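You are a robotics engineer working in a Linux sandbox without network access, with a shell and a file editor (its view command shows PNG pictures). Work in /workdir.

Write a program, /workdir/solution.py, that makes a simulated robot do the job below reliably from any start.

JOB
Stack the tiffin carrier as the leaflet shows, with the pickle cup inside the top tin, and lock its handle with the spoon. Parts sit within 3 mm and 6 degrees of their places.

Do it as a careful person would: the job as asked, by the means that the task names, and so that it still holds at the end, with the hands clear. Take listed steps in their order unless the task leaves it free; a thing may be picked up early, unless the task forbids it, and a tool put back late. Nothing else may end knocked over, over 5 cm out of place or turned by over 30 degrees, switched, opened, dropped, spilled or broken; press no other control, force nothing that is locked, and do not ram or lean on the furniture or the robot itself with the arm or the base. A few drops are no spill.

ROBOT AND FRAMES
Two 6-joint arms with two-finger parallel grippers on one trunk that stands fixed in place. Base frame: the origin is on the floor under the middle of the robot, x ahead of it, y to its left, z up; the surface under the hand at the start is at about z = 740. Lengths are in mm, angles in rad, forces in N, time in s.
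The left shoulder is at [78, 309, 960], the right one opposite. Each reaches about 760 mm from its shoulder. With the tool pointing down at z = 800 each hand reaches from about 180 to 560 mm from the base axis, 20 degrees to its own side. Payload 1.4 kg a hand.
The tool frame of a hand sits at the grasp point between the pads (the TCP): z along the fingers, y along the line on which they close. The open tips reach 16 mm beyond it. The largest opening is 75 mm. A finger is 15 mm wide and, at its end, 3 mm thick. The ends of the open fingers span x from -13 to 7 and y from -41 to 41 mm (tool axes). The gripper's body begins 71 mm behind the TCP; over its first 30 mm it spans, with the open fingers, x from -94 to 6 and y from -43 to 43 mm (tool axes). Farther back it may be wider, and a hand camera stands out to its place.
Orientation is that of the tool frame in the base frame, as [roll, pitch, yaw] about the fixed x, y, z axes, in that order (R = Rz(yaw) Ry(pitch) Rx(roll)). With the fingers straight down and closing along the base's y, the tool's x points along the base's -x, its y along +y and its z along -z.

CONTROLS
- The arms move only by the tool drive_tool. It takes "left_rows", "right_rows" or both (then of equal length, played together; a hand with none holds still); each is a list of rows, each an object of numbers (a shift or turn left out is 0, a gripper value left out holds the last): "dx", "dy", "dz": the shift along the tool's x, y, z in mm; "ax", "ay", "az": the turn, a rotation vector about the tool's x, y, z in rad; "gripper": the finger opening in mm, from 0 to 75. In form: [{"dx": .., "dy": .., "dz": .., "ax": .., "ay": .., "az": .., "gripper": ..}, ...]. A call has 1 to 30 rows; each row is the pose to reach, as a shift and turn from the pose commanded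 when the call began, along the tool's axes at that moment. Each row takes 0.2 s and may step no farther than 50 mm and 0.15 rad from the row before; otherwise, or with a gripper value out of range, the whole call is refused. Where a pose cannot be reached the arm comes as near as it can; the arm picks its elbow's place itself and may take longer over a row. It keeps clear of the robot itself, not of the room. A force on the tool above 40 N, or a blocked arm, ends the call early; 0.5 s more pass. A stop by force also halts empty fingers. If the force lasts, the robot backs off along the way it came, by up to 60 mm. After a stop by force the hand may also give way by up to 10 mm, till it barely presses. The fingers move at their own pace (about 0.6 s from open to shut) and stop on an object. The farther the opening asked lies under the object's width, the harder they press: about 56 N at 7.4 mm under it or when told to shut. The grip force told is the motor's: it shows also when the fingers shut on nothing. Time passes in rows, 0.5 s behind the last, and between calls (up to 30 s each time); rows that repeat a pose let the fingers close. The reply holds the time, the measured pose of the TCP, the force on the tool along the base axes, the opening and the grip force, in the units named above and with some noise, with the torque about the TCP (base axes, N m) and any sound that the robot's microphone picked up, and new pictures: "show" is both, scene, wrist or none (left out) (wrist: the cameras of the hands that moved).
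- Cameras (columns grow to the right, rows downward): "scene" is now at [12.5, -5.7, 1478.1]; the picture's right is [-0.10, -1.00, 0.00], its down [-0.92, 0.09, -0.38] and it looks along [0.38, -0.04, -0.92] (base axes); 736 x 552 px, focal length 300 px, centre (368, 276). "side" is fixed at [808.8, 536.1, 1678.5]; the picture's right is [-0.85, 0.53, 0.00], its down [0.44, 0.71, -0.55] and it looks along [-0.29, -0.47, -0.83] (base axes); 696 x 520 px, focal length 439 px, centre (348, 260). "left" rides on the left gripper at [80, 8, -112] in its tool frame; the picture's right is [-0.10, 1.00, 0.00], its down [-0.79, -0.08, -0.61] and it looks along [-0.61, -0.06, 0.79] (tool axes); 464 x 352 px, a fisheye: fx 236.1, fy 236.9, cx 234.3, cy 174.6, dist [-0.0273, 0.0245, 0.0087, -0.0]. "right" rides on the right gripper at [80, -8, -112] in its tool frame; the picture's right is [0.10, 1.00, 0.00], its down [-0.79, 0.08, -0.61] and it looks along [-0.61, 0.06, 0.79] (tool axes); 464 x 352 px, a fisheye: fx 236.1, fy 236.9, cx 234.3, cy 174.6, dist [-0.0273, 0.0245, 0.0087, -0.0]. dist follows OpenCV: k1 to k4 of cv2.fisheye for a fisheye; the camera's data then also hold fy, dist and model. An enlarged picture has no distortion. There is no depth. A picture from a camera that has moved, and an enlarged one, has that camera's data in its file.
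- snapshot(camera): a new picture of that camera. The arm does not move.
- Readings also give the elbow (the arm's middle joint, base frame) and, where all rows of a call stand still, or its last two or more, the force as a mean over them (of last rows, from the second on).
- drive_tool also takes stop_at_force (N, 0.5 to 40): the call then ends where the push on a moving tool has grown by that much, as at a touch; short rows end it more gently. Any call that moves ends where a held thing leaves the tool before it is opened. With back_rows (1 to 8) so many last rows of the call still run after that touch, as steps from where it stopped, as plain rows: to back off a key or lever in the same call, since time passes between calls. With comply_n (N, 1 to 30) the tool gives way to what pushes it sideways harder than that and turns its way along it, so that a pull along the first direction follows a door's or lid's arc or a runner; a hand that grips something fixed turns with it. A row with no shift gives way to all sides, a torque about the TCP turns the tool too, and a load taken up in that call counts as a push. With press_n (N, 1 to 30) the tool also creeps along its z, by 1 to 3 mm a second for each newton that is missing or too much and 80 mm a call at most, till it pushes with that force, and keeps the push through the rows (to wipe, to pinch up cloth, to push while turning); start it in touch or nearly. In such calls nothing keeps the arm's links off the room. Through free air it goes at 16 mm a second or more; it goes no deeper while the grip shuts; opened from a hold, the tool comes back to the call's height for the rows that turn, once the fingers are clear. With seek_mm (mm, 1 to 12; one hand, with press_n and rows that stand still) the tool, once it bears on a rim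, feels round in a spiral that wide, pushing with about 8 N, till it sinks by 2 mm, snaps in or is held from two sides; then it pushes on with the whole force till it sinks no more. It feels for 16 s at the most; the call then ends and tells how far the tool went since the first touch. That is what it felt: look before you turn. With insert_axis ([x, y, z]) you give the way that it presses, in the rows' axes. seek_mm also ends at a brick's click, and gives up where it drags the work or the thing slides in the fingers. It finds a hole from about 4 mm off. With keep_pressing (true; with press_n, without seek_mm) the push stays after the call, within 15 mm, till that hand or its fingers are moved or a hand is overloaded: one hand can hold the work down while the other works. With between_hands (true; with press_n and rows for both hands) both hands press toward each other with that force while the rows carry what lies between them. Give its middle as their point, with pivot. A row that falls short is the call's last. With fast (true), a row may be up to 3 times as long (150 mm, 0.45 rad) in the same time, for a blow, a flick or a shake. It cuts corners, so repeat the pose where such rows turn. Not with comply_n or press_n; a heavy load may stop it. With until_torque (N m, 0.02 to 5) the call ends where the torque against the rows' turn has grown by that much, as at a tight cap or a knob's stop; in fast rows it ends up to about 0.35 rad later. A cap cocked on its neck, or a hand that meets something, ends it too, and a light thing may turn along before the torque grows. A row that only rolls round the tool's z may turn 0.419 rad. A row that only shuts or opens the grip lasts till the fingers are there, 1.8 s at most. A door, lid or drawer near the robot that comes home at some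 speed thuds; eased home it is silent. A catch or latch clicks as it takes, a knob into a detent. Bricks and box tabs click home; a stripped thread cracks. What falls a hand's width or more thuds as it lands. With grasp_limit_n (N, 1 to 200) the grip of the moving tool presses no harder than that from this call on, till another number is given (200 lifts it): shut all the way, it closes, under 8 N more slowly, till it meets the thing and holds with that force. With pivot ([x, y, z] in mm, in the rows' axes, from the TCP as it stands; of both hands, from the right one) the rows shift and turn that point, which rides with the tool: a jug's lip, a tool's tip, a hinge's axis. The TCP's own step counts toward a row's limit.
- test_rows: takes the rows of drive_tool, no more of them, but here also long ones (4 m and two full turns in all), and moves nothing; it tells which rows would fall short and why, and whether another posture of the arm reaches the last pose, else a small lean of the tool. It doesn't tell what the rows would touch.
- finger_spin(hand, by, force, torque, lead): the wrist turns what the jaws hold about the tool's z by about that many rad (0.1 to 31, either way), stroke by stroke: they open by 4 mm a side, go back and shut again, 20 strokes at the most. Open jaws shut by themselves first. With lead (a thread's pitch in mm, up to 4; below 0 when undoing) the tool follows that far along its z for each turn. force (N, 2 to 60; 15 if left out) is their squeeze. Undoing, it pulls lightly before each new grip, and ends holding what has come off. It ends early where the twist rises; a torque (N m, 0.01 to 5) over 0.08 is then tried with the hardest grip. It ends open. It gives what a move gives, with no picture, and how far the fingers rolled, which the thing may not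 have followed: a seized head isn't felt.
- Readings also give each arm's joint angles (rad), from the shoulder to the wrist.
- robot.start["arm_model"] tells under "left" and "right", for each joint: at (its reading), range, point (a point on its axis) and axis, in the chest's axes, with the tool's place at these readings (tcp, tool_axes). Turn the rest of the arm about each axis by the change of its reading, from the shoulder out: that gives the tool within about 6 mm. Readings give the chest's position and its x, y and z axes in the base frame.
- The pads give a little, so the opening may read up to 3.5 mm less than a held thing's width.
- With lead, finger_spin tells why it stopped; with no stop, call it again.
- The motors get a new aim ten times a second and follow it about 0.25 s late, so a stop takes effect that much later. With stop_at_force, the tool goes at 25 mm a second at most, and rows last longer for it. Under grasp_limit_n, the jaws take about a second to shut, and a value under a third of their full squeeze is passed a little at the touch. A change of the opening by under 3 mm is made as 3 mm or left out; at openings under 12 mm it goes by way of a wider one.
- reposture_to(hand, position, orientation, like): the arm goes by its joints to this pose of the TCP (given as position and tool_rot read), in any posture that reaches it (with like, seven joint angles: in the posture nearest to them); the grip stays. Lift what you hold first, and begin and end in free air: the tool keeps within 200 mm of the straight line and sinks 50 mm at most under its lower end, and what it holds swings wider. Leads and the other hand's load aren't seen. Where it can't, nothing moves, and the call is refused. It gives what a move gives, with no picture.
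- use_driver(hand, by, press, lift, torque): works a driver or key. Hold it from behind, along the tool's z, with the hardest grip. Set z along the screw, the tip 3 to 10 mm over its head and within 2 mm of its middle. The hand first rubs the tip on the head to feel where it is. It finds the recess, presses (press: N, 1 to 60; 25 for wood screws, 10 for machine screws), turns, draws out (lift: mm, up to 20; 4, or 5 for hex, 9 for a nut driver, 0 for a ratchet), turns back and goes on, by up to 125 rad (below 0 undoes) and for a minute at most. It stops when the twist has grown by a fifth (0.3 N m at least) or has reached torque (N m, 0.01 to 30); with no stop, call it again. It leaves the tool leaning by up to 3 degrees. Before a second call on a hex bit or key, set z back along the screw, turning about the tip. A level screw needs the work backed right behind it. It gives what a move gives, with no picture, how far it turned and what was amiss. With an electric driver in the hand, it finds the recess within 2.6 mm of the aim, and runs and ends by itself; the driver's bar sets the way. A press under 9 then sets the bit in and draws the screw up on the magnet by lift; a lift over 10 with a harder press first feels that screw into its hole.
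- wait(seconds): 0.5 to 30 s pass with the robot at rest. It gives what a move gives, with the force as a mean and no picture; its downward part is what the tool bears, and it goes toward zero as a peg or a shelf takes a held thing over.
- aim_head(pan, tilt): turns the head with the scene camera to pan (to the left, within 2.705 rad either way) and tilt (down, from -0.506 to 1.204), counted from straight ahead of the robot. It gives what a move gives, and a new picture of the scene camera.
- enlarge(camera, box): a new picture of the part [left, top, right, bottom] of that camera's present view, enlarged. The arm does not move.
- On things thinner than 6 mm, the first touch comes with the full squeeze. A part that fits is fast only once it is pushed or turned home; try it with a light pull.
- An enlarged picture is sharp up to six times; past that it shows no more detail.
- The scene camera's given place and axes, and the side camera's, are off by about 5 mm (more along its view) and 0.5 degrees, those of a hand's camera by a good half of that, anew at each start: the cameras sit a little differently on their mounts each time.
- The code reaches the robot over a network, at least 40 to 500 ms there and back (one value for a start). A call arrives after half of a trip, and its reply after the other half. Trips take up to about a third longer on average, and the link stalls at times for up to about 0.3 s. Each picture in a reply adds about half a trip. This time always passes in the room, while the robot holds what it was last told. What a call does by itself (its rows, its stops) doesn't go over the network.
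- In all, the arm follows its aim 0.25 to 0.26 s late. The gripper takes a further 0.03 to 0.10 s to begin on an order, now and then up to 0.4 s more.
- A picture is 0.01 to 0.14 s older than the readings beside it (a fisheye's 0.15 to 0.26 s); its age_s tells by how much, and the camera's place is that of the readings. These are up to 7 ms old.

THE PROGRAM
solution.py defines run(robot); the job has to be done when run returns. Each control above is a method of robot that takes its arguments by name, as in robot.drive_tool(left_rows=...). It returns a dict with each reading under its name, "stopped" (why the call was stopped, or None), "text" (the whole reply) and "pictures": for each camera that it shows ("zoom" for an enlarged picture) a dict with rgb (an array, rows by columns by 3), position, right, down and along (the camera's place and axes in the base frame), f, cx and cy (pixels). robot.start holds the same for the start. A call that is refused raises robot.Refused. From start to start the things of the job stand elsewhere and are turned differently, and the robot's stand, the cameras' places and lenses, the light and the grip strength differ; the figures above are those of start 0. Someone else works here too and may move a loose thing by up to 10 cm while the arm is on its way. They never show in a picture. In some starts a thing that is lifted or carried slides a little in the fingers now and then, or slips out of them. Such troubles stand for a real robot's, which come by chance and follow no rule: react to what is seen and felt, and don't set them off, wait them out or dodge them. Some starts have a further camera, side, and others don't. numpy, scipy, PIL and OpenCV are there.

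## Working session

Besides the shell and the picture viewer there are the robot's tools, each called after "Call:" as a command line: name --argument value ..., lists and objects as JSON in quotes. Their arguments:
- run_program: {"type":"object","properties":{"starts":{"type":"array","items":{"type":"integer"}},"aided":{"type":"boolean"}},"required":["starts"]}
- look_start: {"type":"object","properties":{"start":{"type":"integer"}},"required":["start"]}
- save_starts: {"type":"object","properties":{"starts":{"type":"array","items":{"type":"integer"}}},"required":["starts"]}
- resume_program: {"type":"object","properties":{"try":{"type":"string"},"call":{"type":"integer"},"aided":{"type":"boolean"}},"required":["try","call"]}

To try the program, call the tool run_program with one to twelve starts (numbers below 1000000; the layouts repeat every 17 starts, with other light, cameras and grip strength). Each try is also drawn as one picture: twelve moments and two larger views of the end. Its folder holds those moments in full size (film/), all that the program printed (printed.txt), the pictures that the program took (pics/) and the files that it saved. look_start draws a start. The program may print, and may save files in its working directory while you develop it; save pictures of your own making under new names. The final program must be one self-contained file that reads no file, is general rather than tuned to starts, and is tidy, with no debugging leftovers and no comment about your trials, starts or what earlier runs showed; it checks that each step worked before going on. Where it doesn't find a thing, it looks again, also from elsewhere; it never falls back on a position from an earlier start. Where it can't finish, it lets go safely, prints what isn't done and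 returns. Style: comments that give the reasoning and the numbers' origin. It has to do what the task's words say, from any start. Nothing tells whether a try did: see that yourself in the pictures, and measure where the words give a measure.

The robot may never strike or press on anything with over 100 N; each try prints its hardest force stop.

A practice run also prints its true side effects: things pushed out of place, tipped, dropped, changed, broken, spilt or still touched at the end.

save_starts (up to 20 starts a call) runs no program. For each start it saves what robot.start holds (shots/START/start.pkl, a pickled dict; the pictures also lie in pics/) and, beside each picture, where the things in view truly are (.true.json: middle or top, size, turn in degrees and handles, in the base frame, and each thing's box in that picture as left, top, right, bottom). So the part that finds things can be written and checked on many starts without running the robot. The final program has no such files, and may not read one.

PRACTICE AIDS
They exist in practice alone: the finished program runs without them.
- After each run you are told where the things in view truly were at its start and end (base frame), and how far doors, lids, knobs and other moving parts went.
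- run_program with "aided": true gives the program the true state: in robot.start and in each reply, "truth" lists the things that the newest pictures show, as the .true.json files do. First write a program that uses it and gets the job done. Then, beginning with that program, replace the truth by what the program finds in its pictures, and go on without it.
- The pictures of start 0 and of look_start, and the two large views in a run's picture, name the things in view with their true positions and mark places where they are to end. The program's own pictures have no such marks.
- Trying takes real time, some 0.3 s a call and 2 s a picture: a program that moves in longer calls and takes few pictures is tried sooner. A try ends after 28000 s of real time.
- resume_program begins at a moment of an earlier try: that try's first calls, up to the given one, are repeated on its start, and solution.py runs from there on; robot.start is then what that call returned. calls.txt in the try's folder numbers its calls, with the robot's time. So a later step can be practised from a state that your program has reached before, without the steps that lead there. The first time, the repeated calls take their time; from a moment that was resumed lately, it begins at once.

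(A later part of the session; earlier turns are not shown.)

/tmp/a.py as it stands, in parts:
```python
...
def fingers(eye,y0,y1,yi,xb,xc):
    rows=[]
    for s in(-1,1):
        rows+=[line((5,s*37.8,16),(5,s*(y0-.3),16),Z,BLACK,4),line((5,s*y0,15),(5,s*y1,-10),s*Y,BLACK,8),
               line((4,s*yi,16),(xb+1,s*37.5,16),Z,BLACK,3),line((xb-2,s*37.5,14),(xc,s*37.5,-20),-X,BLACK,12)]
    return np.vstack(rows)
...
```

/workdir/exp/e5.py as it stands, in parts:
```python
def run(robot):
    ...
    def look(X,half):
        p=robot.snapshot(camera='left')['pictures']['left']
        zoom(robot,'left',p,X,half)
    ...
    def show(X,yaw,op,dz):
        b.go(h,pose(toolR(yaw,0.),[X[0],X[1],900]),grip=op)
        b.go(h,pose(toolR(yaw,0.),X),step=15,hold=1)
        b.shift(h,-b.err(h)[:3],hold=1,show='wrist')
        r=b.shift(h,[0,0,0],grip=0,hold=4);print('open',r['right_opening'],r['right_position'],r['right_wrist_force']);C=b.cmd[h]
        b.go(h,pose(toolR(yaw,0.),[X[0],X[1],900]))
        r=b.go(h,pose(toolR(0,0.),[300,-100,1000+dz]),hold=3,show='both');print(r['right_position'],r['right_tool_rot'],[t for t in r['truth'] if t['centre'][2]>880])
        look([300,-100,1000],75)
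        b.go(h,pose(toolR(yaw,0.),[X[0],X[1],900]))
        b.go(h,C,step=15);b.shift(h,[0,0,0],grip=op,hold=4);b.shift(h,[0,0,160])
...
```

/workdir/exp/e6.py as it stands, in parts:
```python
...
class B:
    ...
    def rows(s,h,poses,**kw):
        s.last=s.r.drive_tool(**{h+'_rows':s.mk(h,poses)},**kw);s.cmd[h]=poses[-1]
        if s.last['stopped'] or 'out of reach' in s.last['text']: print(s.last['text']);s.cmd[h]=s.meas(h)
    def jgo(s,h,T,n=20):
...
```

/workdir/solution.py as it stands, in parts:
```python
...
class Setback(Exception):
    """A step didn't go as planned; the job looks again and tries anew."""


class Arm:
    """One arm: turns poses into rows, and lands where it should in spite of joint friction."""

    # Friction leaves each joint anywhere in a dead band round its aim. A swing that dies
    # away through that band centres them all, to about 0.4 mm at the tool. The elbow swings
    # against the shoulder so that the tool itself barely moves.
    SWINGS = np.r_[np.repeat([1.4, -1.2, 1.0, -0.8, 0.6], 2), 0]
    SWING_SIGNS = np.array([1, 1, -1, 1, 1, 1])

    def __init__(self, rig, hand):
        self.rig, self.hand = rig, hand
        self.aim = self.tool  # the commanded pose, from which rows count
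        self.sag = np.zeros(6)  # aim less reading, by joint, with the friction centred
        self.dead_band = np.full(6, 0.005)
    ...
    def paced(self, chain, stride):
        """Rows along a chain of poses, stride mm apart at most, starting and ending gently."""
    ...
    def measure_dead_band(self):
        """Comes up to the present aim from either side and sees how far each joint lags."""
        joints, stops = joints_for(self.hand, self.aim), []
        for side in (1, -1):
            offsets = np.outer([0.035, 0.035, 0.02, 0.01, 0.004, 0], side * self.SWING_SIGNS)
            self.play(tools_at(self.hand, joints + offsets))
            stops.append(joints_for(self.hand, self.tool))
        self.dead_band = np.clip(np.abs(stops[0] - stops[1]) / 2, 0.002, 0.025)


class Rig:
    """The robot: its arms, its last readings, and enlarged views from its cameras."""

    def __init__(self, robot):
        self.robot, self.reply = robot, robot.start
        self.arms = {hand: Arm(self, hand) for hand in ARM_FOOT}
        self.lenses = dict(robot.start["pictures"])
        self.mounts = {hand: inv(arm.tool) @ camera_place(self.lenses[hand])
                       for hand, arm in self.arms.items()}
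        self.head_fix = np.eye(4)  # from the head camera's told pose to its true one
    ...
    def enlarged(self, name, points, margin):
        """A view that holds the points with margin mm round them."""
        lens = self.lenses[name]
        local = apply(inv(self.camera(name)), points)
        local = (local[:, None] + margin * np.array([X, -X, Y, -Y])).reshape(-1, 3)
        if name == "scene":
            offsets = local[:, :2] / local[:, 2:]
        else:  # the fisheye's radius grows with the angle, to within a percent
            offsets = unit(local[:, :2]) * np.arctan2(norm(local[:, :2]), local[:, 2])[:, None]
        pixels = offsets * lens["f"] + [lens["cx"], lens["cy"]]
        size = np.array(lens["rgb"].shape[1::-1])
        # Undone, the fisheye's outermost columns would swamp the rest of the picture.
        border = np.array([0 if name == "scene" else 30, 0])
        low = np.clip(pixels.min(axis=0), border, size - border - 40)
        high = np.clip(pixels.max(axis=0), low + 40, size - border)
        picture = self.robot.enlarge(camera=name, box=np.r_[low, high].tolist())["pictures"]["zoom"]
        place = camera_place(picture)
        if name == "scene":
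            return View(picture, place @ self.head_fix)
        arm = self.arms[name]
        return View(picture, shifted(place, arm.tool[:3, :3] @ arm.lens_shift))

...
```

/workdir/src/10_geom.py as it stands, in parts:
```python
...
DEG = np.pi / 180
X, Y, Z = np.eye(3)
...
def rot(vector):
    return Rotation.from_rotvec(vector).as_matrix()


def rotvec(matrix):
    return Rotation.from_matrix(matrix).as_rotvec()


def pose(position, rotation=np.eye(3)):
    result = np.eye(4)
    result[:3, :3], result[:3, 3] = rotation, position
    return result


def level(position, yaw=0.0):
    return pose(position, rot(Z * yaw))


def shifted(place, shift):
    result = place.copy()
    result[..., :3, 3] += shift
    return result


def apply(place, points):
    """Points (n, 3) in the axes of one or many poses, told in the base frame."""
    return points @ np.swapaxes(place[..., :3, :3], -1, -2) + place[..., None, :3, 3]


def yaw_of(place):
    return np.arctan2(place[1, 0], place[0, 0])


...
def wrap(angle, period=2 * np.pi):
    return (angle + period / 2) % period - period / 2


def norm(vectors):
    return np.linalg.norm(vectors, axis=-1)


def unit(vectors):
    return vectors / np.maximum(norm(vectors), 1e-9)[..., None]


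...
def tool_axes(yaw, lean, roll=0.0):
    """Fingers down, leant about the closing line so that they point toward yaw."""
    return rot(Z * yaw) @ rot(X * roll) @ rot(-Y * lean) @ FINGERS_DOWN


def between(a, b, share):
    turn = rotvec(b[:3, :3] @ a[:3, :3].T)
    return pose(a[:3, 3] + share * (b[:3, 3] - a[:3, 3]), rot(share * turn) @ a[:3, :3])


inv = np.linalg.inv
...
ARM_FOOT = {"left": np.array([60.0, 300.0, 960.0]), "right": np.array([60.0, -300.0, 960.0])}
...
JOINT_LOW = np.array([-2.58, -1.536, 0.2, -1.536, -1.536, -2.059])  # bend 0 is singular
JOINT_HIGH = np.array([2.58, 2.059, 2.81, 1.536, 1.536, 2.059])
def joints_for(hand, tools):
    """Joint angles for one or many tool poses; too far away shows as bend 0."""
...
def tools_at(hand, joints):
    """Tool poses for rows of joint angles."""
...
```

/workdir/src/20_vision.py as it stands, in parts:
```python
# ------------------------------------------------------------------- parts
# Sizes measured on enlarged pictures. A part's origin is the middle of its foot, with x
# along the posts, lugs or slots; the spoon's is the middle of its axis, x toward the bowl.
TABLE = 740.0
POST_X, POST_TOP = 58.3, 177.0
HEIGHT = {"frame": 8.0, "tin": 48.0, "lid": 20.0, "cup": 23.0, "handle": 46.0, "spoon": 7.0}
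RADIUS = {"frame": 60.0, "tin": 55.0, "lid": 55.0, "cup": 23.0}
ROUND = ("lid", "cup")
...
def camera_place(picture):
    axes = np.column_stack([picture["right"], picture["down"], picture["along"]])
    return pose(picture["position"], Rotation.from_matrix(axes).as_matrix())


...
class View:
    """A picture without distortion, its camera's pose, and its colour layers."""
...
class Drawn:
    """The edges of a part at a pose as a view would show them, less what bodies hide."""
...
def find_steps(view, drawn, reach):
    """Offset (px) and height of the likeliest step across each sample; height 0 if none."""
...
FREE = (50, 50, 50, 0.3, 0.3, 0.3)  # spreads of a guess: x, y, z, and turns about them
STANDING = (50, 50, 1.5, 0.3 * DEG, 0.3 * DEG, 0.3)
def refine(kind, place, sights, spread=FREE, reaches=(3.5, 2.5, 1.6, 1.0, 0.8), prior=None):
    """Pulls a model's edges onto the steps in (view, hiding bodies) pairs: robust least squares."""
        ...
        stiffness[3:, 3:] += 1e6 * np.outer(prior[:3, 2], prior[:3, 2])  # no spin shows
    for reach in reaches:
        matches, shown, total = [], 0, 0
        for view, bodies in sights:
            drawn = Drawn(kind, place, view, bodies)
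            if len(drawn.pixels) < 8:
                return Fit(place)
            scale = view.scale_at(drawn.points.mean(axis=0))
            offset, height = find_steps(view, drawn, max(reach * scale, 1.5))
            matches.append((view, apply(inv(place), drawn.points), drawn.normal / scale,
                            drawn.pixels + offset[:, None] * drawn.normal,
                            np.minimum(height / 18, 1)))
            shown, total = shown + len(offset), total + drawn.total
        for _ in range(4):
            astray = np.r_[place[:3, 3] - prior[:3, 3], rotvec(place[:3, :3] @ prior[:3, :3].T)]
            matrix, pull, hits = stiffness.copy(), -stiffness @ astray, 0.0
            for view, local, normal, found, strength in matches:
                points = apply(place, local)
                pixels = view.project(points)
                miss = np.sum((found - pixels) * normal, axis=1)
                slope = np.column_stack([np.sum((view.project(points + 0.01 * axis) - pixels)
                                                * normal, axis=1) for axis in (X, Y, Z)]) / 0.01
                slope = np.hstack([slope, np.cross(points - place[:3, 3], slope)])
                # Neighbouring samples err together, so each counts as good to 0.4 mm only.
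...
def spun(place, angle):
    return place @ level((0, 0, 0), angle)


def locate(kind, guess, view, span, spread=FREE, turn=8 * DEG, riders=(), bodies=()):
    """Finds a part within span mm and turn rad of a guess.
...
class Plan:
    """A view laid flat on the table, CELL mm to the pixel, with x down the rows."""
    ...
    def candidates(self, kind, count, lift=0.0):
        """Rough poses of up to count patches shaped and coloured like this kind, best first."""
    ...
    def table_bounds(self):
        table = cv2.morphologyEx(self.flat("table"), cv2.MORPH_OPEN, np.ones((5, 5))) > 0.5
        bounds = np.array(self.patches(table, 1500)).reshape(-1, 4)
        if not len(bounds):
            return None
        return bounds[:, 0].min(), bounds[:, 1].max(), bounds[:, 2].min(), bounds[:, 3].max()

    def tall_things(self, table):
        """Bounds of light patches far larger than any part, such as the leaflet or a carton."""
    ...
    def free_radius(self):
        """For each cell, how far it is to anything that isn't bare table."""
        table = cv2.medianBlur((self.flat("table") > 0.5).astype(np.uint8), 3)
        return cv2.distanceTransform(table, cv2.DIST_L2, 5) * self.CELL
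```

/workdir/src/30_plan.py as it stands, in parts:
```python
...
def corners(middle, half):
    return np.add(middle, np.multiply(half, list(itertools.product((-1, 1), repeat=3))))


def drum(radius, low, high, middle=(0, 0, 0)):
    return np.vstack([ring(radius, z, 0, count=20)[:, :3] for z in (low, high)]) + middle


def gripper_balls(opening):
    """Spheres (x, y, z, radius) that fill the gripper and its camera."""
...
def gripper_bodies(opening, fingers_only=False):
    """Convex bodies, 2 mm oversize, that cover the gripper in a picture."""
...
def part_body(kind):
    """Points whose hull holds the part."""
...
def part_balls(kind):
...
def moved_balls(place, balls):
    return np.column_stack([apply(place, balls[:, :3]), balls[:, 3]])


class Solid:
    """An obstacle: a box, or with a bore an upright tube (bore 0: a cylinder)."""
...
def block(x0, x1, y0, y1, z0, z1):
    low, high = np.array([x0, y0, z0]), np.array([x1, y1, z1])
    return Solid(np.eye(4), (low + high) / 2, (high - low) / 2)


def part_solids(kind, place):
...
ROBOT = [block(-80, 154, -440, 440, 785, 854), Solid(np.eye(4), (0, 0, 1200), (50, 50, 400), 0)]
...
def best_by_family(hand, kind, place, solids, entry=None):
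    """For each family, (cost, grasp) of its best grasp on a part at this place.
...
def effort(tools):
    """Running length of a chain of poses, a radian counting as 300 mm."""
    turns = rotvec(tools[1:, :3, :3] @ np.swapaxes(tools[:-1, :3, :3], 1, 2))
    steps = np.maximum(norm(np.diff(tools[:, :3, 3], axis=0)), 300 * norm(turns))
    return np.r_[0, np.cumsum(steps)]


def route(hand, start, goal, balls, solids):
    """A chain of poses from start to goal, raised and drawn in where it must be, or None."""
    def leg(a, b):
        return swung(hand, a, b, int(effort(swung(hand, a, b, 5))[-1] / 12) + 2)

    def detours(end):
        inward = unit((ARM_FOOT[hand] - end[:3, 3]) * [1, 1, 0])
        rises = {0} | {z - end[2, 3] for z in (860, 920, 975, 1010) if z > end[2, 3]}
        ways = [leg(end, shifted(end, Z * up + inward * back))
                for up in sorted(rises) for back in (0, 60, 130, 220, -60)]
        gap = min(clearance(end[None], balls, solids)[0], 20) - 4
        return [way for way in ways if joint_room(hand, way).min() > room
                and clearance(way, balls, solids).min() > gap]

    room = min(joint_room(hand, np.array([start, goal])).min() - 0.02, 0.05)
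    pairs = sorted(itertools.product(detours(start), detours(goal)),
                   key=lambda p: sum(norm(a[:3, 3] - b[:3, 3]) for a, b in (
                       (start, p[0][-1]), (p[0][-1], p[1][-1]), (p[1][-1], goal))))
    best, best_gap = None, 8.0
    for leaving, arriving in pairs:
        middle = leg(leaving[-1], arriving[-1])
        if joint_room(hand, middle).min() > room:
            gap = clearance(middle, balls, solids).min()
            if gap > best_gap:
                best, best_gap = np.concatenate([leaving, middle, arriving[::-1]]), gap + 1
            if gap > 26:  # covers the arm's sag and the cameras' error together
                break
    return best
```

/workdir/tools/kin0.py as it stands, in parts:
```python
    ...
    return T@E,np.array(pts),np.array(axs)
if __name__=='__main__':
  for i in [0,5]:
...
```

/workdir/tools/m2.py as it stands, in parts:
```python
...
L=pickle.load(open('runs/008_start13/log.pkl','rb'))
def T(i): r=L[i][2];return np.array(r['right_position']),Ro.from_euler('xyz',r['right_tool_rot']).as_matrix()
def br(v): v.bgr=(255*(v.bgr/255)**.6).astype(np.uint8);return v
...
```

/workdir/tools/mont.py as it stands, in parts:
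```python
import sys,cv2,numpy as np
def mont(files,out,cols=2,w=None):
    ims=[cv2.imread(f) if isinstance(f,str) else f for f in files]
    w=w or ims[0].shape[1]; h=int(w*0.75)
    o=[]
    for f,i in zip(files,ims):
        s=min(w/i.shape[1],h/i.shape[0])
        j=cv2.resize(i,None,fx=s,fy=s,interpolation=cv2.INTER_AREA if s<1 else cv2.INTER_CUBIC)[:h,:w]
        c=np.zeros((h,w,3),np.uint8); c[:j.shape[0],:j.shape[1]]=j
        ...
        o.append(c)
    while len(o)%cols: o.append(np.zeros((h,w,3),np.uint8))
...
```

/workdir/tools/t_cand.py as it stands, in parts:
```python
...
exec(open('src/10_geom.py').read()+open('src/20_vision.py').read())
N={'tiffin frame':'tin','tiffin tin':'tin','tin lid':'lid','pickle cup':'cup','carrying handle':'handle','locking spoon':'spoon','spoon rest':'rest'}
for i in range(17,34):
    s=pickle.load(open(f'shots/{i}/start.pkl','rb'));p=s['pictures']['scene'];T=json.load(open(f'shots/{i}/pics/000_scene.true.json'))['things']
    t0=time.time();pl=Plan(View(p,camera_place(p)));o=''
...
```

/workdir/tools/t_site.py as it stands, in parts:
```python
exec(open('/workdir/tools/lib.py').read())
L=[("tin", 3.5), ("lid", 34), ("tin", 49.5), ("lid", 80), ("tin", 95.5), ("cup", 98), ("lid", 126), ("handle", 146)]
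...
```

```bash
cd /workdir && cat > src/40_arm.py <<'EOF'


# ------------------------------------------------------------------- robot


class Setback(Exception):
    """A step didn't go as planned; the job looks again and tries anew."""


class Load:
    """A part in a hand: its kind, its grasp, its pose in tool axes, and where it was taken."""

    def __init__(self, kind, grasp, origin):
        self.kind, self.grasp, self.origin = kind, grasp, origin
        self.in_hand = inv(grasp.tool)


class Arm:
    """One arm: turns poses into rows, and lands where it should in spite of joint friction.

    A pose has three forms: the aim that is commanded, the reading of the motors, and where
    the tool truly is by the last picture.
    """

    # Friction leaves each joint anywhere in a dead band round its aim. A swing that dies
    # away through that band centres them all, to about 0.4 mm at the tool. The elbow swings
    # against the shoulder so that the tool itself barely moves.
    SWINGS = np.r_[np.repeat([1.4, -1.2, 1.0, -0.8, 0.6], 2), 0]
    SWING_SIGNS = np.array([1, 1, -1, 1, 1, 1])
    USUAL_DEAD_BAND = np.array([4, 10, 8, 5, 6, 6]) / 1000

    def __init__(self, rig, hand):
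        self.rig, self.hand, self.load = rig, hand, None
        self.aim = self.reading
        self.sag = np.zeros(6)  # aim less reading, by joint, with the friction centred
        self.dead_band = self.USUAL_DEAD_BAND
        self.shift, self.skew = np.zeros(3), np.zeros(3)  # true pose less reading
        self.mount = inv(self.reading) @ camera_place(rig.lenses[hand])

    @property
    def reading(self):
        reply = self.rig.reply
        return pose(reply[self.hand + "_position"],
                    Rotation.from_euler("xyz", reply[self.hand + "_tool_rot"]).as_matrix())

    @property
    def tool(self):
        return pose(self.reading[:3, 3] + self.shift, rot(self.skew) @ self.reading[:3, :3])

    @property
    def opening(self):
        return self.rig.reply[self.hand + "_opening"]

    def seen_at(self, tool):
        self.shift, self.skew = offset(self.reading, tool)

    def reading_for(self, tool, share=1.0):
        return pose(tool[:3, 3] - share * self.shift, rot(-share * self.skew) @ tool[:3, :3])

    def bodies(self, fingers_only=False):
        return [apply(self.tool, body) for body in gripper_bodies(self.opening, fingers_only)]

    def play(self, aims, opening=None, **options):
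        """Runs through aims, a row each; returns why it ended early, or None."""
        for first in range(0, len(aims), 30):
            batch = np.array(aims[first:first + 30])
            rows = [dict(zip(("dx", "dy", "dz", "ax", "ay", "az"),
                             np.r_[step[:3, 3], rotvec(step[:3, :3])].tolist()))
                    for step in inv(self.aim) @ batch]
            if opening is not None:
                rows[0]["gripper"] = float(opening)
            reply = self.rig.robot.drive_tool(**{self.hand + "_rows": rows}, **options)
            self.rig.reply, self.aim = reply, batch[-1]
            if reply["stopped"] or "out of reach" in reply["text"]:
                self.aim = self.reading
                return reply["stopped"] or "out of reach"
        return None

    def aims_at(self, joints):
        return tools_at(self.hand, np.clip(joints, JOINT_LOW, JOINT_HIGH))

    def follow(self, readings, stride, settle, opening=None, **options):
        """Moves so that the readings follow a chain; returns why it ended early, or None."""
        joints = joints_for(self.hand, np.array([self.reading, *readings]))
        # Each joint is led by its dead band, or the tool would swerve as they set off in turn.
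        rates = np.diff(joints, axis=0) * len(readings)
        aims = joints[1:] + self.sag + self.dead_band * np.clip(rates / 0.003, -1, 1)
        rows = paced(np.array([self.aim, *self.aims_at(aims)]), stride)
        if settle:
            swings = np.outer(self.SWINGS, self.dead_band * self.SWING_SIGNS)
            rows += list(self.aims_at(joints[-1] + self.sag + swings))
        else:
            rows.append(rows[-1])  # so that the next picture shows the arm at rest
        stopped = self.play(rows, opening, **options)
        if settle and not stopped:
            self.sag += 0.8 * np.clip(joints[-1] - joints_for(self.hand, self.reading), -0.02, 0.02)
        return stopped

    def glide(self, tool, stride=10, settle=True, **options):
        """A straight move of the true tool."""
        goal = self.reading_for(tool)
        chain = [between(self.reading, goal, share) for share in np.linspace(0.02, 1, 12)]
        stopped = self.follow(chain, stride, settle, **options)
        if stopped:
            raise Setback(f"the {self.hand} arm was stopped: {stopped}")

    def travel(self, tool, solids, opening=None, settle=True):
        """A long move round the obstacles. The error seen at its start fades on the way."""
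        balls = gripper_balls(max(self.opening, opening or 0))
        if self.load:
            balls = np.vstack([balls, moved_balls(self.load.in_hand, part_balls(self.load.kind))])
        chain = route(self.hand, self.tool, tool, balls, solids)
        if chain is None:
            raise Setback(f"no free way for the {self.hand} arm")
        along = effort(chain)
        shares = np.clip(1 - along / max(along[-1], 400), 0, 1)
        readings = [self.reading_for(*pair) for pair in zip(chain, shares)]
        self.shift, self.skew = self.shift * shares[-1], self.skew * shares[-1]
        stopped = self.follow(readings, 25 if self.load else 40, settle, opening)
        if stopped:
            raise Setback(f"the {self.hand} arm was stopped: {stopped}")

    def grip(self, opening, **options):
        self.play([self.aim] * 3, opening, **options)

    def measure_dead_band(self):
        """Comes up to the present aim from either side and sees how far each joint lags."""
        joints, stops = joints_for(self.hand, self.aim), []
        for side in (1, -1):
            offsets = np.outer([0.035, 0.035, 0.02, 0.01, 0.004, 0], side * self.SWING_SIGNS)
            self.play(self.aims_at(joints + offsets))
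            stops.append(joints_for(self.hand, self.reading))
        # Friction varies with the posture, so one measurement counts for two thirds only.
        measured = np.clip(np.abs(stops[0] - stops[1]) / 2, 0.002, 0.025)
        self.dead_band = (2 * measured + self.USUAL_DEAD_BAND) / 3

    def measure_mount(self):
        """Finds where the hand's camera sits, by the open fingertips; tells if it did."""
        view = self.rig.enlarged(self.hand, apply(self.tool, corners((0, 0, -10), (5, 55, 26))), 6)
        fit = locate("fingers", self.tool, view, 14, (10, 10, 10) + (0.2 * DEG,) * 3, turn=0)
        if fit.share > 0.6:
            self.mount = inv(fit.place) @ view.place
        return fit.share > 0.9


class Rig:
    """The robot: its arms, its last readings, and enlarged views from its cameras."""

    def __init__(self, robot):
        self.robot, self.reply = robot, robot.start
        self.lenses = {name: robot.snapshot(camera=name)["pictures"][name]
                       for name in ("scene", *ARM_FOOT)}
        self.arms = {hand: Arm(self, hand) for hand in ARM_FOOT}
        self.head = camera_place(self.lenses["scene"])

    def overview(self):
        return View(self.robot.snapshot(camera="scene")["pictures"]["scene"], self.head)

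    def camera(self, name):
        return self.head if name == "scene" else self.arms[name].tool @ self.arms[name].mount

    def enlarged(self, name, points, margin):
        """A view that holds the points with margin mm round them."""
        lens = self.lenses[name]
        local = apply(inv(self.camera(name)), points)
        local = (local[:, None] + margin * np.array([X, -X, Y, -Y])).reshape(-1, 3)
        if name == "scene":
            offsets = local[:, :2] / local[:, 2:]
        else:  # the fisheye's radius grows with the angle, to within a percent
            offsets = unit(local[:, :2]) * np.arctan2(norm(local[:, :2]), local[:, 2])[:, None]
        pixels = offsets * lens["f"] + [lens["cx"], lens["cy"]]
        size = np.array(lens["rgb"].shape[1::-1])
        # Undone, the fisheye's outermost columns would swamp the rest of the picture.
        border = np.array([0 if name == "scene" else 30, 0])
        low = np.clip(pixels.min(axis=0), border, size - border - 40)
        high = np.clip(pixels.max(axis=0), low + 40, size - border)
        reply = self.robot.enlarge(camera=name, box=np.r_[low, high].tolist())
        return View(reply["pictures"]["zoom"], self.camera(name))
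EOF
python3 - <<'EOF'
p='/workdir/src/10_geom.py';s=open(p).read()
s=s.replace('''def between(a, b, share):
    turn = rotvec(b[:3, :3] @ a[:3, :3].T)
    return pose(a[:3, 3] + share * (b[:3, 3] - a[:3, 3]), rot(share * turn) @ a[:3, :3])
''','''def offset(a, b):
    """The shift and the turn, along the base axes, that lead from the pose a to the pose b."""
    return b[:3, 3] - a[:3, 3], rotvec(b[:3, :3] @ a[:3, :3].T)


def apart(a, b):
    """How far two poses differ, in mm; a degree counts as 1 mm, as it does at a tin's rim."""
    shift, turn = offset(a, b)
    return max(norm(shift), norm(turn) / DEG)


def between(a, b, share):
    shift, turn = offset(a, b)
    return pose(a[:3, 3] + share * shift, rot(share * turn) @ a[:3, :3])
''')
open(p,'w').write(s)
p='/workdir/src/20_vision.py';s=open(p).read()
s=s.replace('''            astray = np.r_[place[:3, 3] - prior[:3, 3], rotvec(place[:3, :3] @ prior[:3, :3].T)]
''','''            astray = np.concatenate(offset(prior, place))
''')
s=s.replace('''            offset, height = find_steps(view, drawn, max(reach * scale, 1.5))''','''            across, height = find_steps(view, drawn, max(reach * scale, 1.5))''')
s=s.replace('drawn.pixels + offset[:, None] * drawn.normal','drawn.pixels + across[:, None] * drawn.normal').replace('shown + len(offset)','shown + len(across)')
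open(p,'w').write(s)
p='/workdir/src/30_plan.py';s=open(p).read()
s=s.replace('''def route(''','''def paced(chain, stride):
    """Poses along a chain, stride mm apart at most, starting and ending gently."""
    along = effort(chain)
    count = int(np.ceil(along[-1] / stride))
    steps = np.ones(count + 1) if count < 2 else np.r_[0.4, np.ones(count - 1), 0.55, 0.25]
    rows = []
    for length in np.cumsum(steps) / steps.sum() * along[-1]:
        index = np.interp(length, along, np.arange(len(chain)))
        low = min(int(index), len(chain) - 2)
        rows.append(between(chain[low], chain[low + 1], index - low))
    return rows


def route(''')
open(p,'w').write(s)
EOF
cat > src/50_bench.py <<'EOF'


# ------------------------------------------------------------------- bench
# The leaflet's steps, each with the height of the seated part's foot over the table.

LAYERS = [("tin", 3.5), ("lid", 34.0), ("tin", 49.5), ("lid", 80.0), ("tin", 95.5),
          ("cup", 98.0), ("lid", 126.0), ("handle", 146.0)]
PLATE = corners((35, 0, 850), (116, 441, 0))  # hides the table's near edge from the head


class Part:
    def __init__(self, kind, place):
        self.kind, self.place = kind, place

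    @property
    def body(self):
        return apply(self.place, part_body(self.kind))

    def distance(self, place):
        return norm(self.place[:2, 3] - place[:2, 3])


def stack_on(frame, layers):
    return [Part("frame", frame)] + [Part(kind, frame @ pose(Z * z)) for kind, z in LAYERS[:layers]]


class Bench:
    """What is known of the table: where the parts are, and what the arms must keep off."""

    def __init__(self, rig):
        self.rig = rig
        self.frame, self.layers, self.loose = None, 0, []
        self.plan = Plan(rig.overview())
        self.table = self.plan.table_bounds()
        if self.table is None:
            raise Setback("the table isn't in view")
        # Walls may stand just beyond the table's edges.
        _, far, right, left = self.table
        self.fixtures = ROBOT + [block(far + 30, 2000, -2000, 2000, 0, 2000),
                                 block(-500, 2000, -2000, right - 40, 0, 2000),
                                 block(-500, 2000, left + 40, 2000, 0, 2000)]
        self.rest = []  # the spoon's rest, taken to be under the spoon where that is first seen

    def solids(self, without=None, stack=None):
        """Obstacles: all but one part, with the stack as it stands or as it is given."""
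        if stack is None:
            stack = stack_on(self.frame.place, self.layers) if self.frame else []
            stack = [] if without is self.frame else stack
        parts = [part for part in self.loose if part is not without] + stack
        rest = [] if without and without.kind == "spoon" else self.rest
        return self.fixtures + rest + [solid for part in parts
                                       for solid in part_solids(part.kind, part.place)]

    def stacked_bodies(self, layers=None):
        """What the stacked parts hide of the frame, whose posts stand outside them."""
        return [apply(part.place, drum(RADIUS[part.kind] + 1, 0, HEIGHT[part.kind]))
                for part in stack_on(self.frame.place, self.layers if layers is None else layers)
                if part.kind == "tin"]

    def examine(self, kind, guess, span=22, spread=STANDING, bodies=()):
        """A close look with the head camera at what may be a part."""
        view = self.rig.enlarged("scene", Part(kind, guess).body, span + 14)
        turn = 90 * DEG if kind in ("tin", "frame") else 8 * DEG
        return locate(kind, guess, view, span, spread, turn, bodies=[PLATE, *bodies])

    def first_survey(self):
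        """Finds the tall things, and levels the head camera's pose by the parts' feet."""
        self.survey(UNLEVELLED)
        eye = self.rig.head[:3, 3]
        parts = [p for p in [self.frame, *self.loose] if p.kind not in ("cup", "spoon")]
        feet = np.array([part.place[:3, 3] for part in parts])
        # Feet are good to 0.7 mm; the camera's told height to 8 mm and its tilt to 0.5 degrees.
        slopes = np.column_stack([np.ones(len(feet)), np.cross(feet - eye, Z)[:, :2]])
        weights = np.ones(len(feet))
        for _ in range(6):
            rows = np.vstack([slopes * weights[:, None] / 0.7, np.diag([1 / 8, 115, 115])])
            wanted = np.r_[(TABLE - feet[:, 2]) * weights / 0.7, 0, 0, 0]
            error = np.linalg.lstsq(rows, wanted, rcond=None)[0]
            weights = 1 / np.hypot(1, (feet[:, 2] + slopes @ error - TABLE) / 1.2)
        fix = pose(eye + Z * error[0], rot([*error[1:], 0])) @ pose(-eye)
        self.rig.head = self.plan.view.place = fix @ self.rig.head
        for part in [self.frame, *self.loose]:
            part.place = standing(part.kind, fix @ part.place, self.rig.head[:3, 3])
        for near, _, right, left in self.plan.tall_things(self.table):
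            self.fixtures.append(block(near, 2000, right, left, TABLE, TABLE + 280))

    def survey(self, spread=STANDING):
        """Looks over the table; a part that lies where it was known to isn't examined anew."""
        self.plan = Plan(self.rig.overview())
        self.find_frame(spread)
        known, self.loose = self.loose, []
        wanted = [kind for kind, _ in LAYERS[self.layers:]] + ["spoon"]
        for kind in ("lid", "tin", "handle", "cup", "spoon"):
            count = wanted.count(kind)
            for guess in self.plan.candidates(kind, count + 3) if count else ():
                if (len(self.parts_of(kind)) == count or self.frame.distance(guess) < 55
                        or any(part.distance(guess) < 30 for part in self.loose)):
                    continue
                same = [part for part in known if part.kind == kind and part.distance(guess) < 9]
                if not same:
                    fit = self.examine(kind, guess, spread=spread)
                    same = [Part(kind, fit.place)] if fit.share > 0.7 and fit.seen > 0.5 else []
                self.loose += same[:1]
        self.note_rest()

    def note_rest(self):
        for spoon in self.parts_of("spoon"):
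            self.rest = self.rest or [Solid(spoon.place, (-5, 0, -9), (50, 20, 12))]

    def parts_of(self, kind):
        return [part for part in self.loose if part.kind == kind]

    def find_frame(self, spread):
        if self.frame:
            fit = self.examine("frame", self.frame.place, 15, spread, self.stacked_bodies())
            if fit.share > 0.7:
                self.frame.place = fit.place
                return
        # It is new to us or has been moved: whatever tops it shows where to look.
        tops = [("frame", 0.0)] + [layer for layer in LAYERS[:self.layers + 1]
                                   if layer[0] in ("tin", "lid")]
        best = None
        for kind, lift in tops[-2:] if self.frame else tops[:1]:
            for guess in self.plan.candidates(kind, 5, lift):
                fit = self.examine("frame", shifted(guess, -Z * lift), spread=spread)
                if fit.seen > (best.seen if best else 0.55):
                    best = fit
        if best is None:
            raise Setback("the frame isn't in view")
        self.frame = Part("frame", best.place)

    def seat(self):
        """Where the next layer belongs."""
        return self.frame.place @ pose(Z * LAYERS[self.layers][1])

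    def next_layer(self):
        """The next layer's part if it is on the stack, well seated or not; else None."""
        kind = LAYERS[self.layers][0]
        fit = self.examine(kind, self.seat(), 15, FREE)
        near = self.frame.distance(fit.place) < 35 and fit.place[2, 3] > self.seat()[2, 3] - 12
        return Part(kind, fit.place) if fit.good and near else None

    def is_seated(self, part):
        shift, turn = offset(self.seat(), matched(part.kind, part.place, self.seat()))
        return norm(shift[:2]) < 2.6 and shift[2] < 2.5 and norm(turn[:2]) < 1.6 * DEG

    def free_spots(self, part, keep_off):
        """Places of bare table with room for the part, 190 mm or more from keep_off."""
        room = norm(part_body(part.kind)[:, :2]).max() + 22
        free = self.plan.free_radius()
        return [np.array([x, y, TABLE])
                for i, x in list(enumerate(Plan.XS))[::8] for j, y in list(enumerate(Plan.YS))[::8]
                if 260 < x < 560 and abs(y) < 480 and norm(keep_off[:2, 3] - (x, y)) > 190
                and (free[i, j] > room or part.distance(pose((x, y, 0))) < 17)]


def standing(kind, place, eye):
    """The pose slid along the line of sight till the part stands level on the table."""
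    middle = apply(place, Z[None] * HEIGHT[kind] * (kind in RADIUS))[0]
    height = TABLE + (21 if kind == "spoon" else 0)
    slide = (middle - eye) * (height - place[2, 3]) / (middle - eye)[2]
    return level(place[:3, 3] + slide, yaw_of(place))


def matched(kind, place, other):
    """Of the poses that look alike by the part's symmetry, the one turned most like other."""
    turn = wrap(yaw_of(other) - yaw_of(place))
    return spun(place, turn if kind in ROUND else np.round(turn / np.pi) * np.pi)
EOF
cat > src/60_job.py <<'EOF'


# --------------------------------------------------------------------- job

SQUEEZE = {"cup": 20}  # N; the thin cup would give in the full grip


class Move:
    """One way to bring a part to a goal, and what it costs."""

    def __init__(self, cost=np.inf, part=None, hand=None, grasp=None, goal=None):
        self.cost, self.part, self.hand, self.grasp, self.goal = cost, part, hand, grasp, goal


def cheapest(moves):
    return min(moves, key=lambda move: move.cost, default=Move())


class Job:
    def __init__(self, robot):
        self.rig = Rig(robot)
        self.arms = self.rig.arms
        self.bench = Bench(self.rig)

    # Planning

    def hidden_share(self, kind, place, grasp):
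        """How much of a held part's edges the gripper would hide from the head camera."""
        bodies = [apply(place @ grasp.tool, body) for body in gripper_bodies(grasp.width)]
        drawn = Drawn(kind, place, self.bench.plan.view, bodies)
        return 1 - len(drawn.pixels) / drawn.total

    def arrivals(self, kind, goal, solids, rise):
        """For each hand and family of grasps: (cost, grasp) for setting a part down at goal."""
        found = {}
        for hand in self.arms:
            for family, (cost, grasp) in best_by_family(hand, kind, goal, solids, Z * rise).items():
                hidden = self.hidden_share(kind, shifted(goal, Z * rise / 2), grasp)
                found[hand, family] = cost + grasp.cost + (hidden / 0.4) ** 3, grasp
        return found

    def direct_move(self, part, goal, arrivals, solids):
        """The best move to goal in a single grasp."""
        moves = []
        for hand in self.arms:
            for family, (cost, grasp) in best_by_family(hand, part.kind, part.place, solids).items():
                if (hand, family) in arrivals:
                    more, twin = arrivals[hand, family]
                    moves.append(Move(cost + more, part, hand, grasp,
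                                      goal @ twin.tool @ inv(grasp.tool)))
        return cheapest(moves)

    def move_aside(self, part, site, onward):
        """The best move to a free spot; onward(place) is the cost of going on from there."""
        bench = self.bench
        solids = bench.solids(part)
        hands = [hand for hand in self.arms if best_by_family(hand, part.kind, part.place, solids)]

        def awkwardness(spot):  # an arm is most at ease about 330 mm ahead of its foot
            return min((norm(spot - ARM_FOOT[hand] * [1, 0.8, 0] - [330, 0, TABLE])
                        for hand in hands), default=0)

        spots, best = [], Move()
        for spot in sorted(bench.free_spots(part, site), key=awkwardness):
            if len(spots) >= 8 or best.cost < 4 + 2 * len(spots):
                break
            if all(norm(spot - other) > 60 for other in spots):
                spots.append(spot)
                for yaw in [0] if part.kind in ROUND else np.arange(0, 180, 30) * DEG:
                    goal = level(spot, yaw)
                    move = self.direct_move(part, goal, self.arrivals(part.kind, goal, solids, 40),
                                            solids)
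                    if move.cost < best.cost:
                        move.cost += onward(goal)
                        best = cheapest([best, move])
        return best

    def move_toward(self, part, goal, rise):
        """The move to goal, or to a spot where the part can be taken anew if that is easier."""
        solids = self.bench.solids(part)
        arrivals = self.arrivals(part.kind, goal, solids, rise)
        direct = self.direct_move(part, goal, arrivals, solids)
        if direct.cost < 10:
            return direct
        detour = self.move_aside(part, goal, lambda place: 3 + self.direct_move(
            Part(part.kind, place), goal, arrivals, solids).cost)
        return cheapest([direct, detour])

    def blockers(self, site):
        """Loose parts so near the site that the frame, or later the hand, would lack room."""
        room = {"tin": 150, "lid": 140, "cup": 125, "handle": 165, "spoon": 0}
        return [part for part in self.bench.loose if part.distance(site) < room[part.kind]]

    def choose_site(self):
        """Where to stack: in reach of both hands, with the posts square to the head's sight.

        The camera judges depth worst, and that way the posts' tapered tips forgive the most.
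        """
        bench, eye = self.bench, self.rig.head[:3, 3]
        fixed = bench.fixtures + [solid for spoon in bench.parts_of("spoon")
                                  for solid in part_solids("spoon", spoon.place)]

        def cost(site):
            x, y, _ = site[:3, 3]
            low, high = (min(solid.distance(site[:3, 3] + Z * z) for solid in fixed)
                         for z in (15, 200))
            reach = np.hypot(x - 60, abs(y) + 300)  # of the farther arm
            return ((max(reach - 400, 0) / 50) ** 2 + (max(350 - x, 0) / 20) ** 2
                    + (max(110 - low, 0) / 6) ** 2 + (max(200 - high, 0) / 15) ** 2
                    + 2.5 * len(self.blockers(site)))

        return min((level((x, y, TABLE), np.arctan2(y - eye[1], x - eye[0]) - np.pi / 2)
                    for x in range(320, 500, 10) for y in range(-140, 141, 10)), key=cost)

    # Looking

    def sight_part(self, arm, part, span):
        """Learns from the hand's camera where the tool truly is against a standing part."""
        view = self.rig.enlarged(arm.hand, part.body, span / 2 + 4)
        fit = locate(part.kind, part.place, view, span, bodies=arm.bodies(fingers_only=True))
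        if not fit.good:
            raise Setback(f"the {part.kind} isn't where it was")
        arm.seen_at(part.place @ inv(fit.place) @ arm.tool)
        if norm(arm.shift) > 45 or norm(arm.skew) > 13 * DEG:
            raise Setback(f"the {part.kind} isn't where it was")

    def sight_load(self, arm):
        """Learns from the hand's camera how the load sits in the fingers."""
        load = arm.load
        if arm.opening < load.grasp.width / 2:
            raise Setback(f"the {load.kind} has slipped out")
        part = Part(load.kind, arm.tool @ load.in_hand)
        view = self.rig.enlarged(arm.hand, part.body, 10)
        fit = locate(part.kind, part.place, view, 14, turn=14 * DEG,
                     bodies=arm.bodies(fingers_only=True))
        if not fit.good:
            raise Setback(f"the {load.kind} has shifted in the fingers")
        load.in_hand = inv(arm.tool) @ fit.place

    def watch(self, arm, span, stacking):
        """Learns from the head camera where the load truly is, and the frame if stacking."""
        load, bench = arm.load, self.bench
        part = Part(load.kind, arm.tool @ load.in_hand)
        points = np.vstack([part.body, bench.frame.body]) if stacking else part.body
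        view = self.rig.enlarged("scene", points, span)
        riders = [apply(inv(part.place), body) for body in arm.bodies()]
        fit = locate(part.kind, part.place, view, span, riders=riders)
        if not fit.good:
            raise Setback(f"the {load.kind} isn't seen in the hand")
        arm.seen_at(fit.place @ inv(load.in_hand))
        if stacking:
            hiding = arm.bodies() + bench.stacked_bodies() + [Part(load.kind, fit.place).body]
            fit = refine("frame", bench.frame.place, [(view, hiding)], STILL)
            if fit.share > 0.7 and fit.seen > 0.15:
                bench.frame.place = fit.place

    # Handling

    def park(self, arm):
        """Takes the arm out of the head camera's sight, but not beyond the table's edge."""
        side = np.sign(ARM_FOOT[arm.hand][1])
        edge = abs(self.bench.table[3 if side > 0 else 2])
        swing = side * np.arcsin(np.clip((edge - 335) / 304, 0.2, 0.9))
        tool = pose(ARM_FOOT[arm.hand] + rot(Z * swing) @ (200, 0, 30), tool_axes(swing, 0))
        if apart(arm.tool, tool) > 25:
            arm.travel(tool, self.bench.solids(), settle=False)

    def take(self, move):
        """Comes down on the part by the hand's camera, grips it and lifts it."""
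        arm, part, grasp = self.arms[move.hand], move.part, move.grasp
        first, over, around = part.place @ grasp.tool @ grasp.way_in
        arm.travel(first, self.bench.solids(), grasp.opening)
        self.sight_part(arm, part, 36)
        for stop, slack in ((over, 2.0), (around, 1.2)):
            for _ in range(4):
                arm.glide(stop)
                self.sight_part(arm, part, 10)
                if apart(arm.tool, stop) < slack:
                    break
            if apart(arm.tool, stop) > 3 * slack:
                raise Setback(f"the fingers don't get round the {part.kind}")
        arm.grip(0, grasp_limit_n=SQUEEZE.get(part.kind, 200))
        if not grasp.width / 2 < arm.opening < grasp.width + 4:
            arm.grip(grasp.opening)
            raise Setback(f"the fingers missed the {part.kind}")
        arm.load = Load(part.kind, grasp, part.place)
        arm.glide(shifted(around, Z * 30), settle=False)
        self.sight_load(arm)
        return arm

    def put(self, arm, part, goal, heights, stacking):
        """Lowers the load on to goal, checked by the head camera at each (height, slack)."""
        load, bench = arm.load, self.bench
        on_frame = inv(bench.frame.place) @ goal

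        def target(height):
            return shifted(bench.frame.place @ on_frame if stacking else goal, Z * height)

        arm.travel(target(heights[0][0] + 22) @ inv(load.in_hand), bench.solids(part))
        self.sight_load(arm)
        self.watch(arm, 32, stacking)
        for height, slack in heights:
            for _ in range(4):
                arm.glide(target(height) @ inv(load.in_hand), stride=7)
                self.watch(arm, 10, stacking)
                miss = apart(arm.tool @ load.in_hand, target(height))
                if miss < slack:
                    break
            if miss > 2.5 * slack:
                raise Setback(f"the {load.kind} doesn't line up with its place")
        arm.glide(target(-2.5) @ inv(load.in_hand), stride=4, settle=False)
        self.let_go(arm, heights[0][0] + 10)

    def let_go(self, arm, rise):
        grasp, arm.load = arm.load.grasp, None
        arm.grip(grasp.opening)
        over = arm.tool @ grasp.way_in[1]
        arm.glide(shifted(over, Z * max(rise + arm.tool[2, 3] - over[2, 3], 5)), 15, settle=False)

    def shift_part(self, move):
        """A move that ends on the table."""
        arm = self.take(move)
        self.put(arm, move.part, move.goal, [(10, 2.5)], stacking=False)
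        move.part.place = move.goal

    # The steps

    def prepare(self):
        for arm in self.arms.values():
            arm.measure_dead_band()
            sure = arm.measure_mount()
            self.park(arm)
            if not sure:
                arm.measure_mount()
        self.bench.first_survey()

    def set_out_frame(self):
        """One move toward having the frame stand on the site; tells if it already does."""
        site, frame = self.site, self.bench.frame
        shift, turn = offset(site, matched("frame", frame.place, site))
        if norm(shift) < 15 and norm(turn) < 10 * DEG:
            return True
        moves = [self.move_aside(part, site, lambda place: 0) for part in self.blockers(site)]
        move = cheapest(moves or [self.move_toward(frame, site, 40)])
        if move.part is None:
            raise Setback("no way to move the frame into reach")
        self.shift_part(move)
        return False

    def add_layer(self):
        """One move toward having the next layer seated; tells if it already is."""
        bench = self.bench
        kind, z = LAYERS[bench.layers]
        top = bench.next_layer()
        if top and bench.is_seated(top):
            bench.layers += 1
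            return True
        clear = POST_TOP - z  # how high it must be held to pass over the posts
        move = cheapest(self.move_toward(part, bench.seat(), clear + 28)
                        for part in ([top] if top else bench.parts_of(kind)))
        if move.part is None:
            raise Setback(f"no {kind} is in view and in reach")
        if bench.frame.distance(move.goal) > 1:
            self.shift_part(move)
            return False
        heights = {"tin": [(clear + 6, 0.9), (clear - 10, 1.5), (clear - 24, 1.2),
                           *[(h, 1.5) for h in np.arange(clear - 50, 20, -45)], (9, 1.2)],
                   "lid": [(clear + 6, 0.9), *[(h, 1.5) for h in np.arange(clear - 25, 35, -45)],
                           (21, 1.0), (7, 1.5)],
                   "cup": [(clear + 6, 2.0), (50, 1.0), (25, 1.0)],
                   "handle": [(clear + 5, 0.8), (clear - 8, 1.5), (6, 1.5)]}[kind]
        self.put(self.take(move), move.part, move.goal, heights, stacking=True)
        bench.loose = [part for part in bench.loose if part is not move.part]
        return False

    def recover(self):
        """Sets down whatever is held where it came from, and frees the hands."""
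        for arm in self.arms.values():
            if arm.load and arm.opening < arm.load.grasp.width / 2:
                arm.load = None
            if arm.tool[2, 3] < TABLE + POST_TOP + 60:
                near = self.bench.frame.distance(arm.tool) < 130
                height = TABLE + POST_TOP + 60 if near else arm.tool[2, 3] + 40
                arm.glide(shifted(arm.tool, Z * (height - arm.tool[2, 3])), settle=False)
            if arm.load:
                tool = arm.load.origin @ inv(arm.load.in_hand)
                self.bench.loose = [p for p in self.bench.loose if p.distance(arm.load.origin) > 1]
                arm.travel(shifted(tool, Z * 35), self.bench.solids())
                arm.follow([arm.reading_for(shifted(tool, -Z * 10))], 5, False, stop_at_force=15)
                self.let_go(arm, 40)
        self.bench.loose = []

    def achieve(self, step):
        """Repeats a step, with a new look before each move, till it finds itself done."""
        for _ in range(10):
            try:
                if step():
                    return
            except Setback as setback:
                print("Trying again:", setback)
                self.recover()
            for arm in self.arms.values():
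                self.park(arm)
            self.bench.survey()
        raise Setback("too many tries")

    def run(self):
        self.prepare()
        self.site = self.choose_site()
        self.achieve(self.set_out_frame)
        for _ in LAYERS:
            self.achieve(self.add_layer)


def run(robot):
    try:
        Job(robot).run()
    except Setback as setback:
        print("Not done:", setback)
EOF
cat > tools/t_plan.py <<'EOF'
exec(open('/workdir/tools/lib.py').read())
for f in sorted(glob.glob('src/[4-9]*.py')): exec(compile(open(f).read(),f,'exec'))
N={'tiffin frame':'frame','tiffin tin':'tin','tin lid':'lid','pickle cup':'cup','carrying handle':'handle','locking spoon':'spoon'}
class FR:
    def __init__(s,p): s.p=p;s.head=camera_place(p);s.arms={'left':None,'right':None}
    def overview(s): return View(s.p,s.head)
def mkjob(i):
    s=pickle.load(open(f'shots/{i}/start.pkl','rb'));T=json.load(open(f'shots/{i}/pics/000_scene.true.json'))['things']
    j=Job.__new__(Job);j.rig=FR(s['pictures']['scene']);j.arms=j.rig.arms;b=j.bench=Bench(j.rig)
    for f in glob.glob(f'shots/{i}/pics/*.true.json')+glob.glob(f'shots/{i+17}/pics/*.true.json'):
        for t in json.load(open(f))['things']:
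            k=N.get(t['name'])
            if k:
                p=Part(k,level((*t['centre'][:2],761 if k=='spoon' else 740),t['yaw']*DEG))
                if k=='frame': b.frame=p
                elif all(q.distance(p.place)>5 for q in b.loose): b.loose.append(p)
    b.note_rest()
    for near,_,r,l in b.plan.tall_things(b.table):
        if near>560: b.fixtures.append(block(near,2000,r,l,TABLE,TABLE+280))
    return j
def parkpose(j,h):
    side=np.sign(ARM_FOOT[h][1]);sw=side*np.arcsin(np.clip((abs(j.bench.table[3 if side>0 else 2])-335)/304,.2,.9))
    return pose(ARM_FOOT[h]+rot(Z*sw)@(200,0,30),tool_axes(sw,0))
def show(j,m,rise):
    if m.part is None: return 'NONE'
    b=j.bench;g=m.grasp;P=parkpose(j,m.hand);T=m.part.place@g.tool;B=gripper_balls(g.opening);G=shifted(m.goal,Z*rise)@g.tool
    r=[route(m.hand,P,T@g.way_in[0],B,b.solids()),route(m.hand,shifted(T,Z*30),G,np.vstack([B,moved_balls(inv(g.tool),part_balls(m.part.kind))]),b.solids(m.part)),route(m.hand,G,P,B,b.solids())]
    return '%s%s:%s%d/%.0f%s'%(m.part.kind,'' if rise!=40 or m.part.kind=='frame' and norm(m.goal[:3,3]-j.site[:3,3])<1 else '>(%d,%d)'%tuple(m.goal[:2,3]),m.hand[0].upper(),round(g.family[1]/DEG),m.cost,''.join('!%d'%n for n,x in enumerate(r) if x is None))
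if __name__=='__main__':
  for i in map(int,sys.argv[1:]):
    t=time.time();j=mkjob(i);b=j.bench;j.site=j.choose_site();o=[]
    def sp(m): o.append(show(j,m,40));m.part.place=m.goal
    j.shift_part=sp;j.take=lambda m:m;b.next_layer=lambda:None
    fs=b.free_spots;b.free_spots=lambda p,k:[s for s in fs(p,k) if all(q is p or q.distance(pose(s))>140 for q in b.loose if q.kind!='spoon')]
    def put(m,part,goal,h,stacking): o.append(show(j,m,h[0][0]+22));b.layers+=1
    j.put=put
    try:
        while not j.set_out_frame() and len(o)<6: pass
        while b.layers<8 and len(o)<20: j.add_layer()
    except Setback as e: o.append(str(e))
    print(i,j.site[:2,3],' '.join(o),'%.0fs'%(time.time()-t),flush=True)
EOF
(python3 tools/t_plan.py 0 1 2 3 4 5 6 7 8 > /tmp/p1 2>&1 & python3 tools/t_plan.py 9 10 11 12 13 14 15 16 > /tmp/p2 2>&1; wait); cat /tmp/p1 /tmp/p2
```

```text
0 [430.   0.] handle>(354,-418):R10/0 frame:R40/3 tin:L40/8 lid:R20/7 tin:L50/7 lid:R20/7 no tin is in view and in reach 8s
1 [350.   0.] handle>(378,-418):R20/1 frame:L30/1 tin:L40/3 lid:L20/7 tin:L40/3 lid:R20/6 tin:R30/4 cup:L10/15 no lid is in view and in reach 5s
2 [340. -60.] lid>(354,278):L0/3 frame:L20/0 tin:R20/5 lid:R10/7 tin:L50/6 lid:L20/7 tin:L30/2 cup:L20/18 lid:L20/6 handle:R20/3 5s
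3 [370.  40.] handle>(306,-394):R10/0 frame:L30/1 tin:L20/2 lid:R20/7 tin:L20/2 lid:R20/7 tin:R40/3 cup:L10/13 lid:L20/5 handle:R30/6 5s
4 [430.   0.] frame:R30/1 tin:R50/7 lid:R20/7 tin:L40/9 lid:L20/8 tin:L30/3 cup:L20/15 lid:R20/6 handle:L40/7 9s
5 [420. -50.] lid>(450,-394):R0/3 frame:L30/1 tin:L40/9 lid:R20/7 tin:L50/17 lid:R20/7 no tin is in view and in reach 8s
6 [350.   0.] no way to move the frame into reach 0s
7 [420.   0.] handle>(378,-394):R30/2 no way to move the frame into reach 1s
8 [350.   0.] lid>(330,-250):R0/3 frame:L20/1 tin:L40/4 lid:L20/7 tin:L40/3 lid:R20/6 tin:R30/4 cup:L10/15 lid:R20/5 handle:R20/6 5s
9 [360. -20.] lid>(378,-250):R0/3 frame:L20/0 tin:L50/4 lid:R20/7 tin:L50/4 lid:L20/8 tin:L40/4 cup:L20/18 lid:R30/7 handle:L30/8 5s
10 [350.   0.] handle>(450,350):L0/0 frame:L20/0 tin:L20/3 lid:L20/7 tin:L20/3 lid:R20/6 tin:L50/7 cup:L10/14 lid:R20/4 handle:L20/3 6s
11 [370.   0.] lid>(354,-370):R0/2 frame:L30/1 tin:L40/4 lid:L20/7 tin:L50/7 lid:R20/6 tin:L30/3 cup:L10/16 lid:R20/4 handle:L20/3 5s
12 [350.   0.] frame:L20/0 tin:L40/3 lid:L20/7 tin:L40/3 lid:R20/6 tin:L40/2 cup:L10/14 lid:R20/4 handle:L20/6 5s
13 [360.  70.] frame:R30/1 tin:L20/2 lid:L10/7 tin:L20/2 lid:R20/8 tin:R30/3 cup:L10/12 lid:R20/6 handle:L20/4 5s
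14 [430.  20.] handle>(378,-418):R30/2 frame:R40/4 tin:L50/7 lid:L20/7 tin:R40/9 lid:L30/8 tin:L30/2 cup:L20/19 lid:R30/6 handle:R30/5 7s
15 [350.   0.] handle>(306,-322):R20/2 frame:L30/1 tin:R40/2 lid:R20/7 tin:L40/3 lid:L20/8 tin:L20/1 cup:L10/14 lid:R20/7 handle:R20/3 5s
16 [350.   0.] handle>(306,446):L0/0 frame:L30/1 tin:R40/3 lid:L20/7 tin:L30/3 lid:R20/7 tin:L20/2 cup:L10/15 lid:R20/5 handle:L20/3 5s
```

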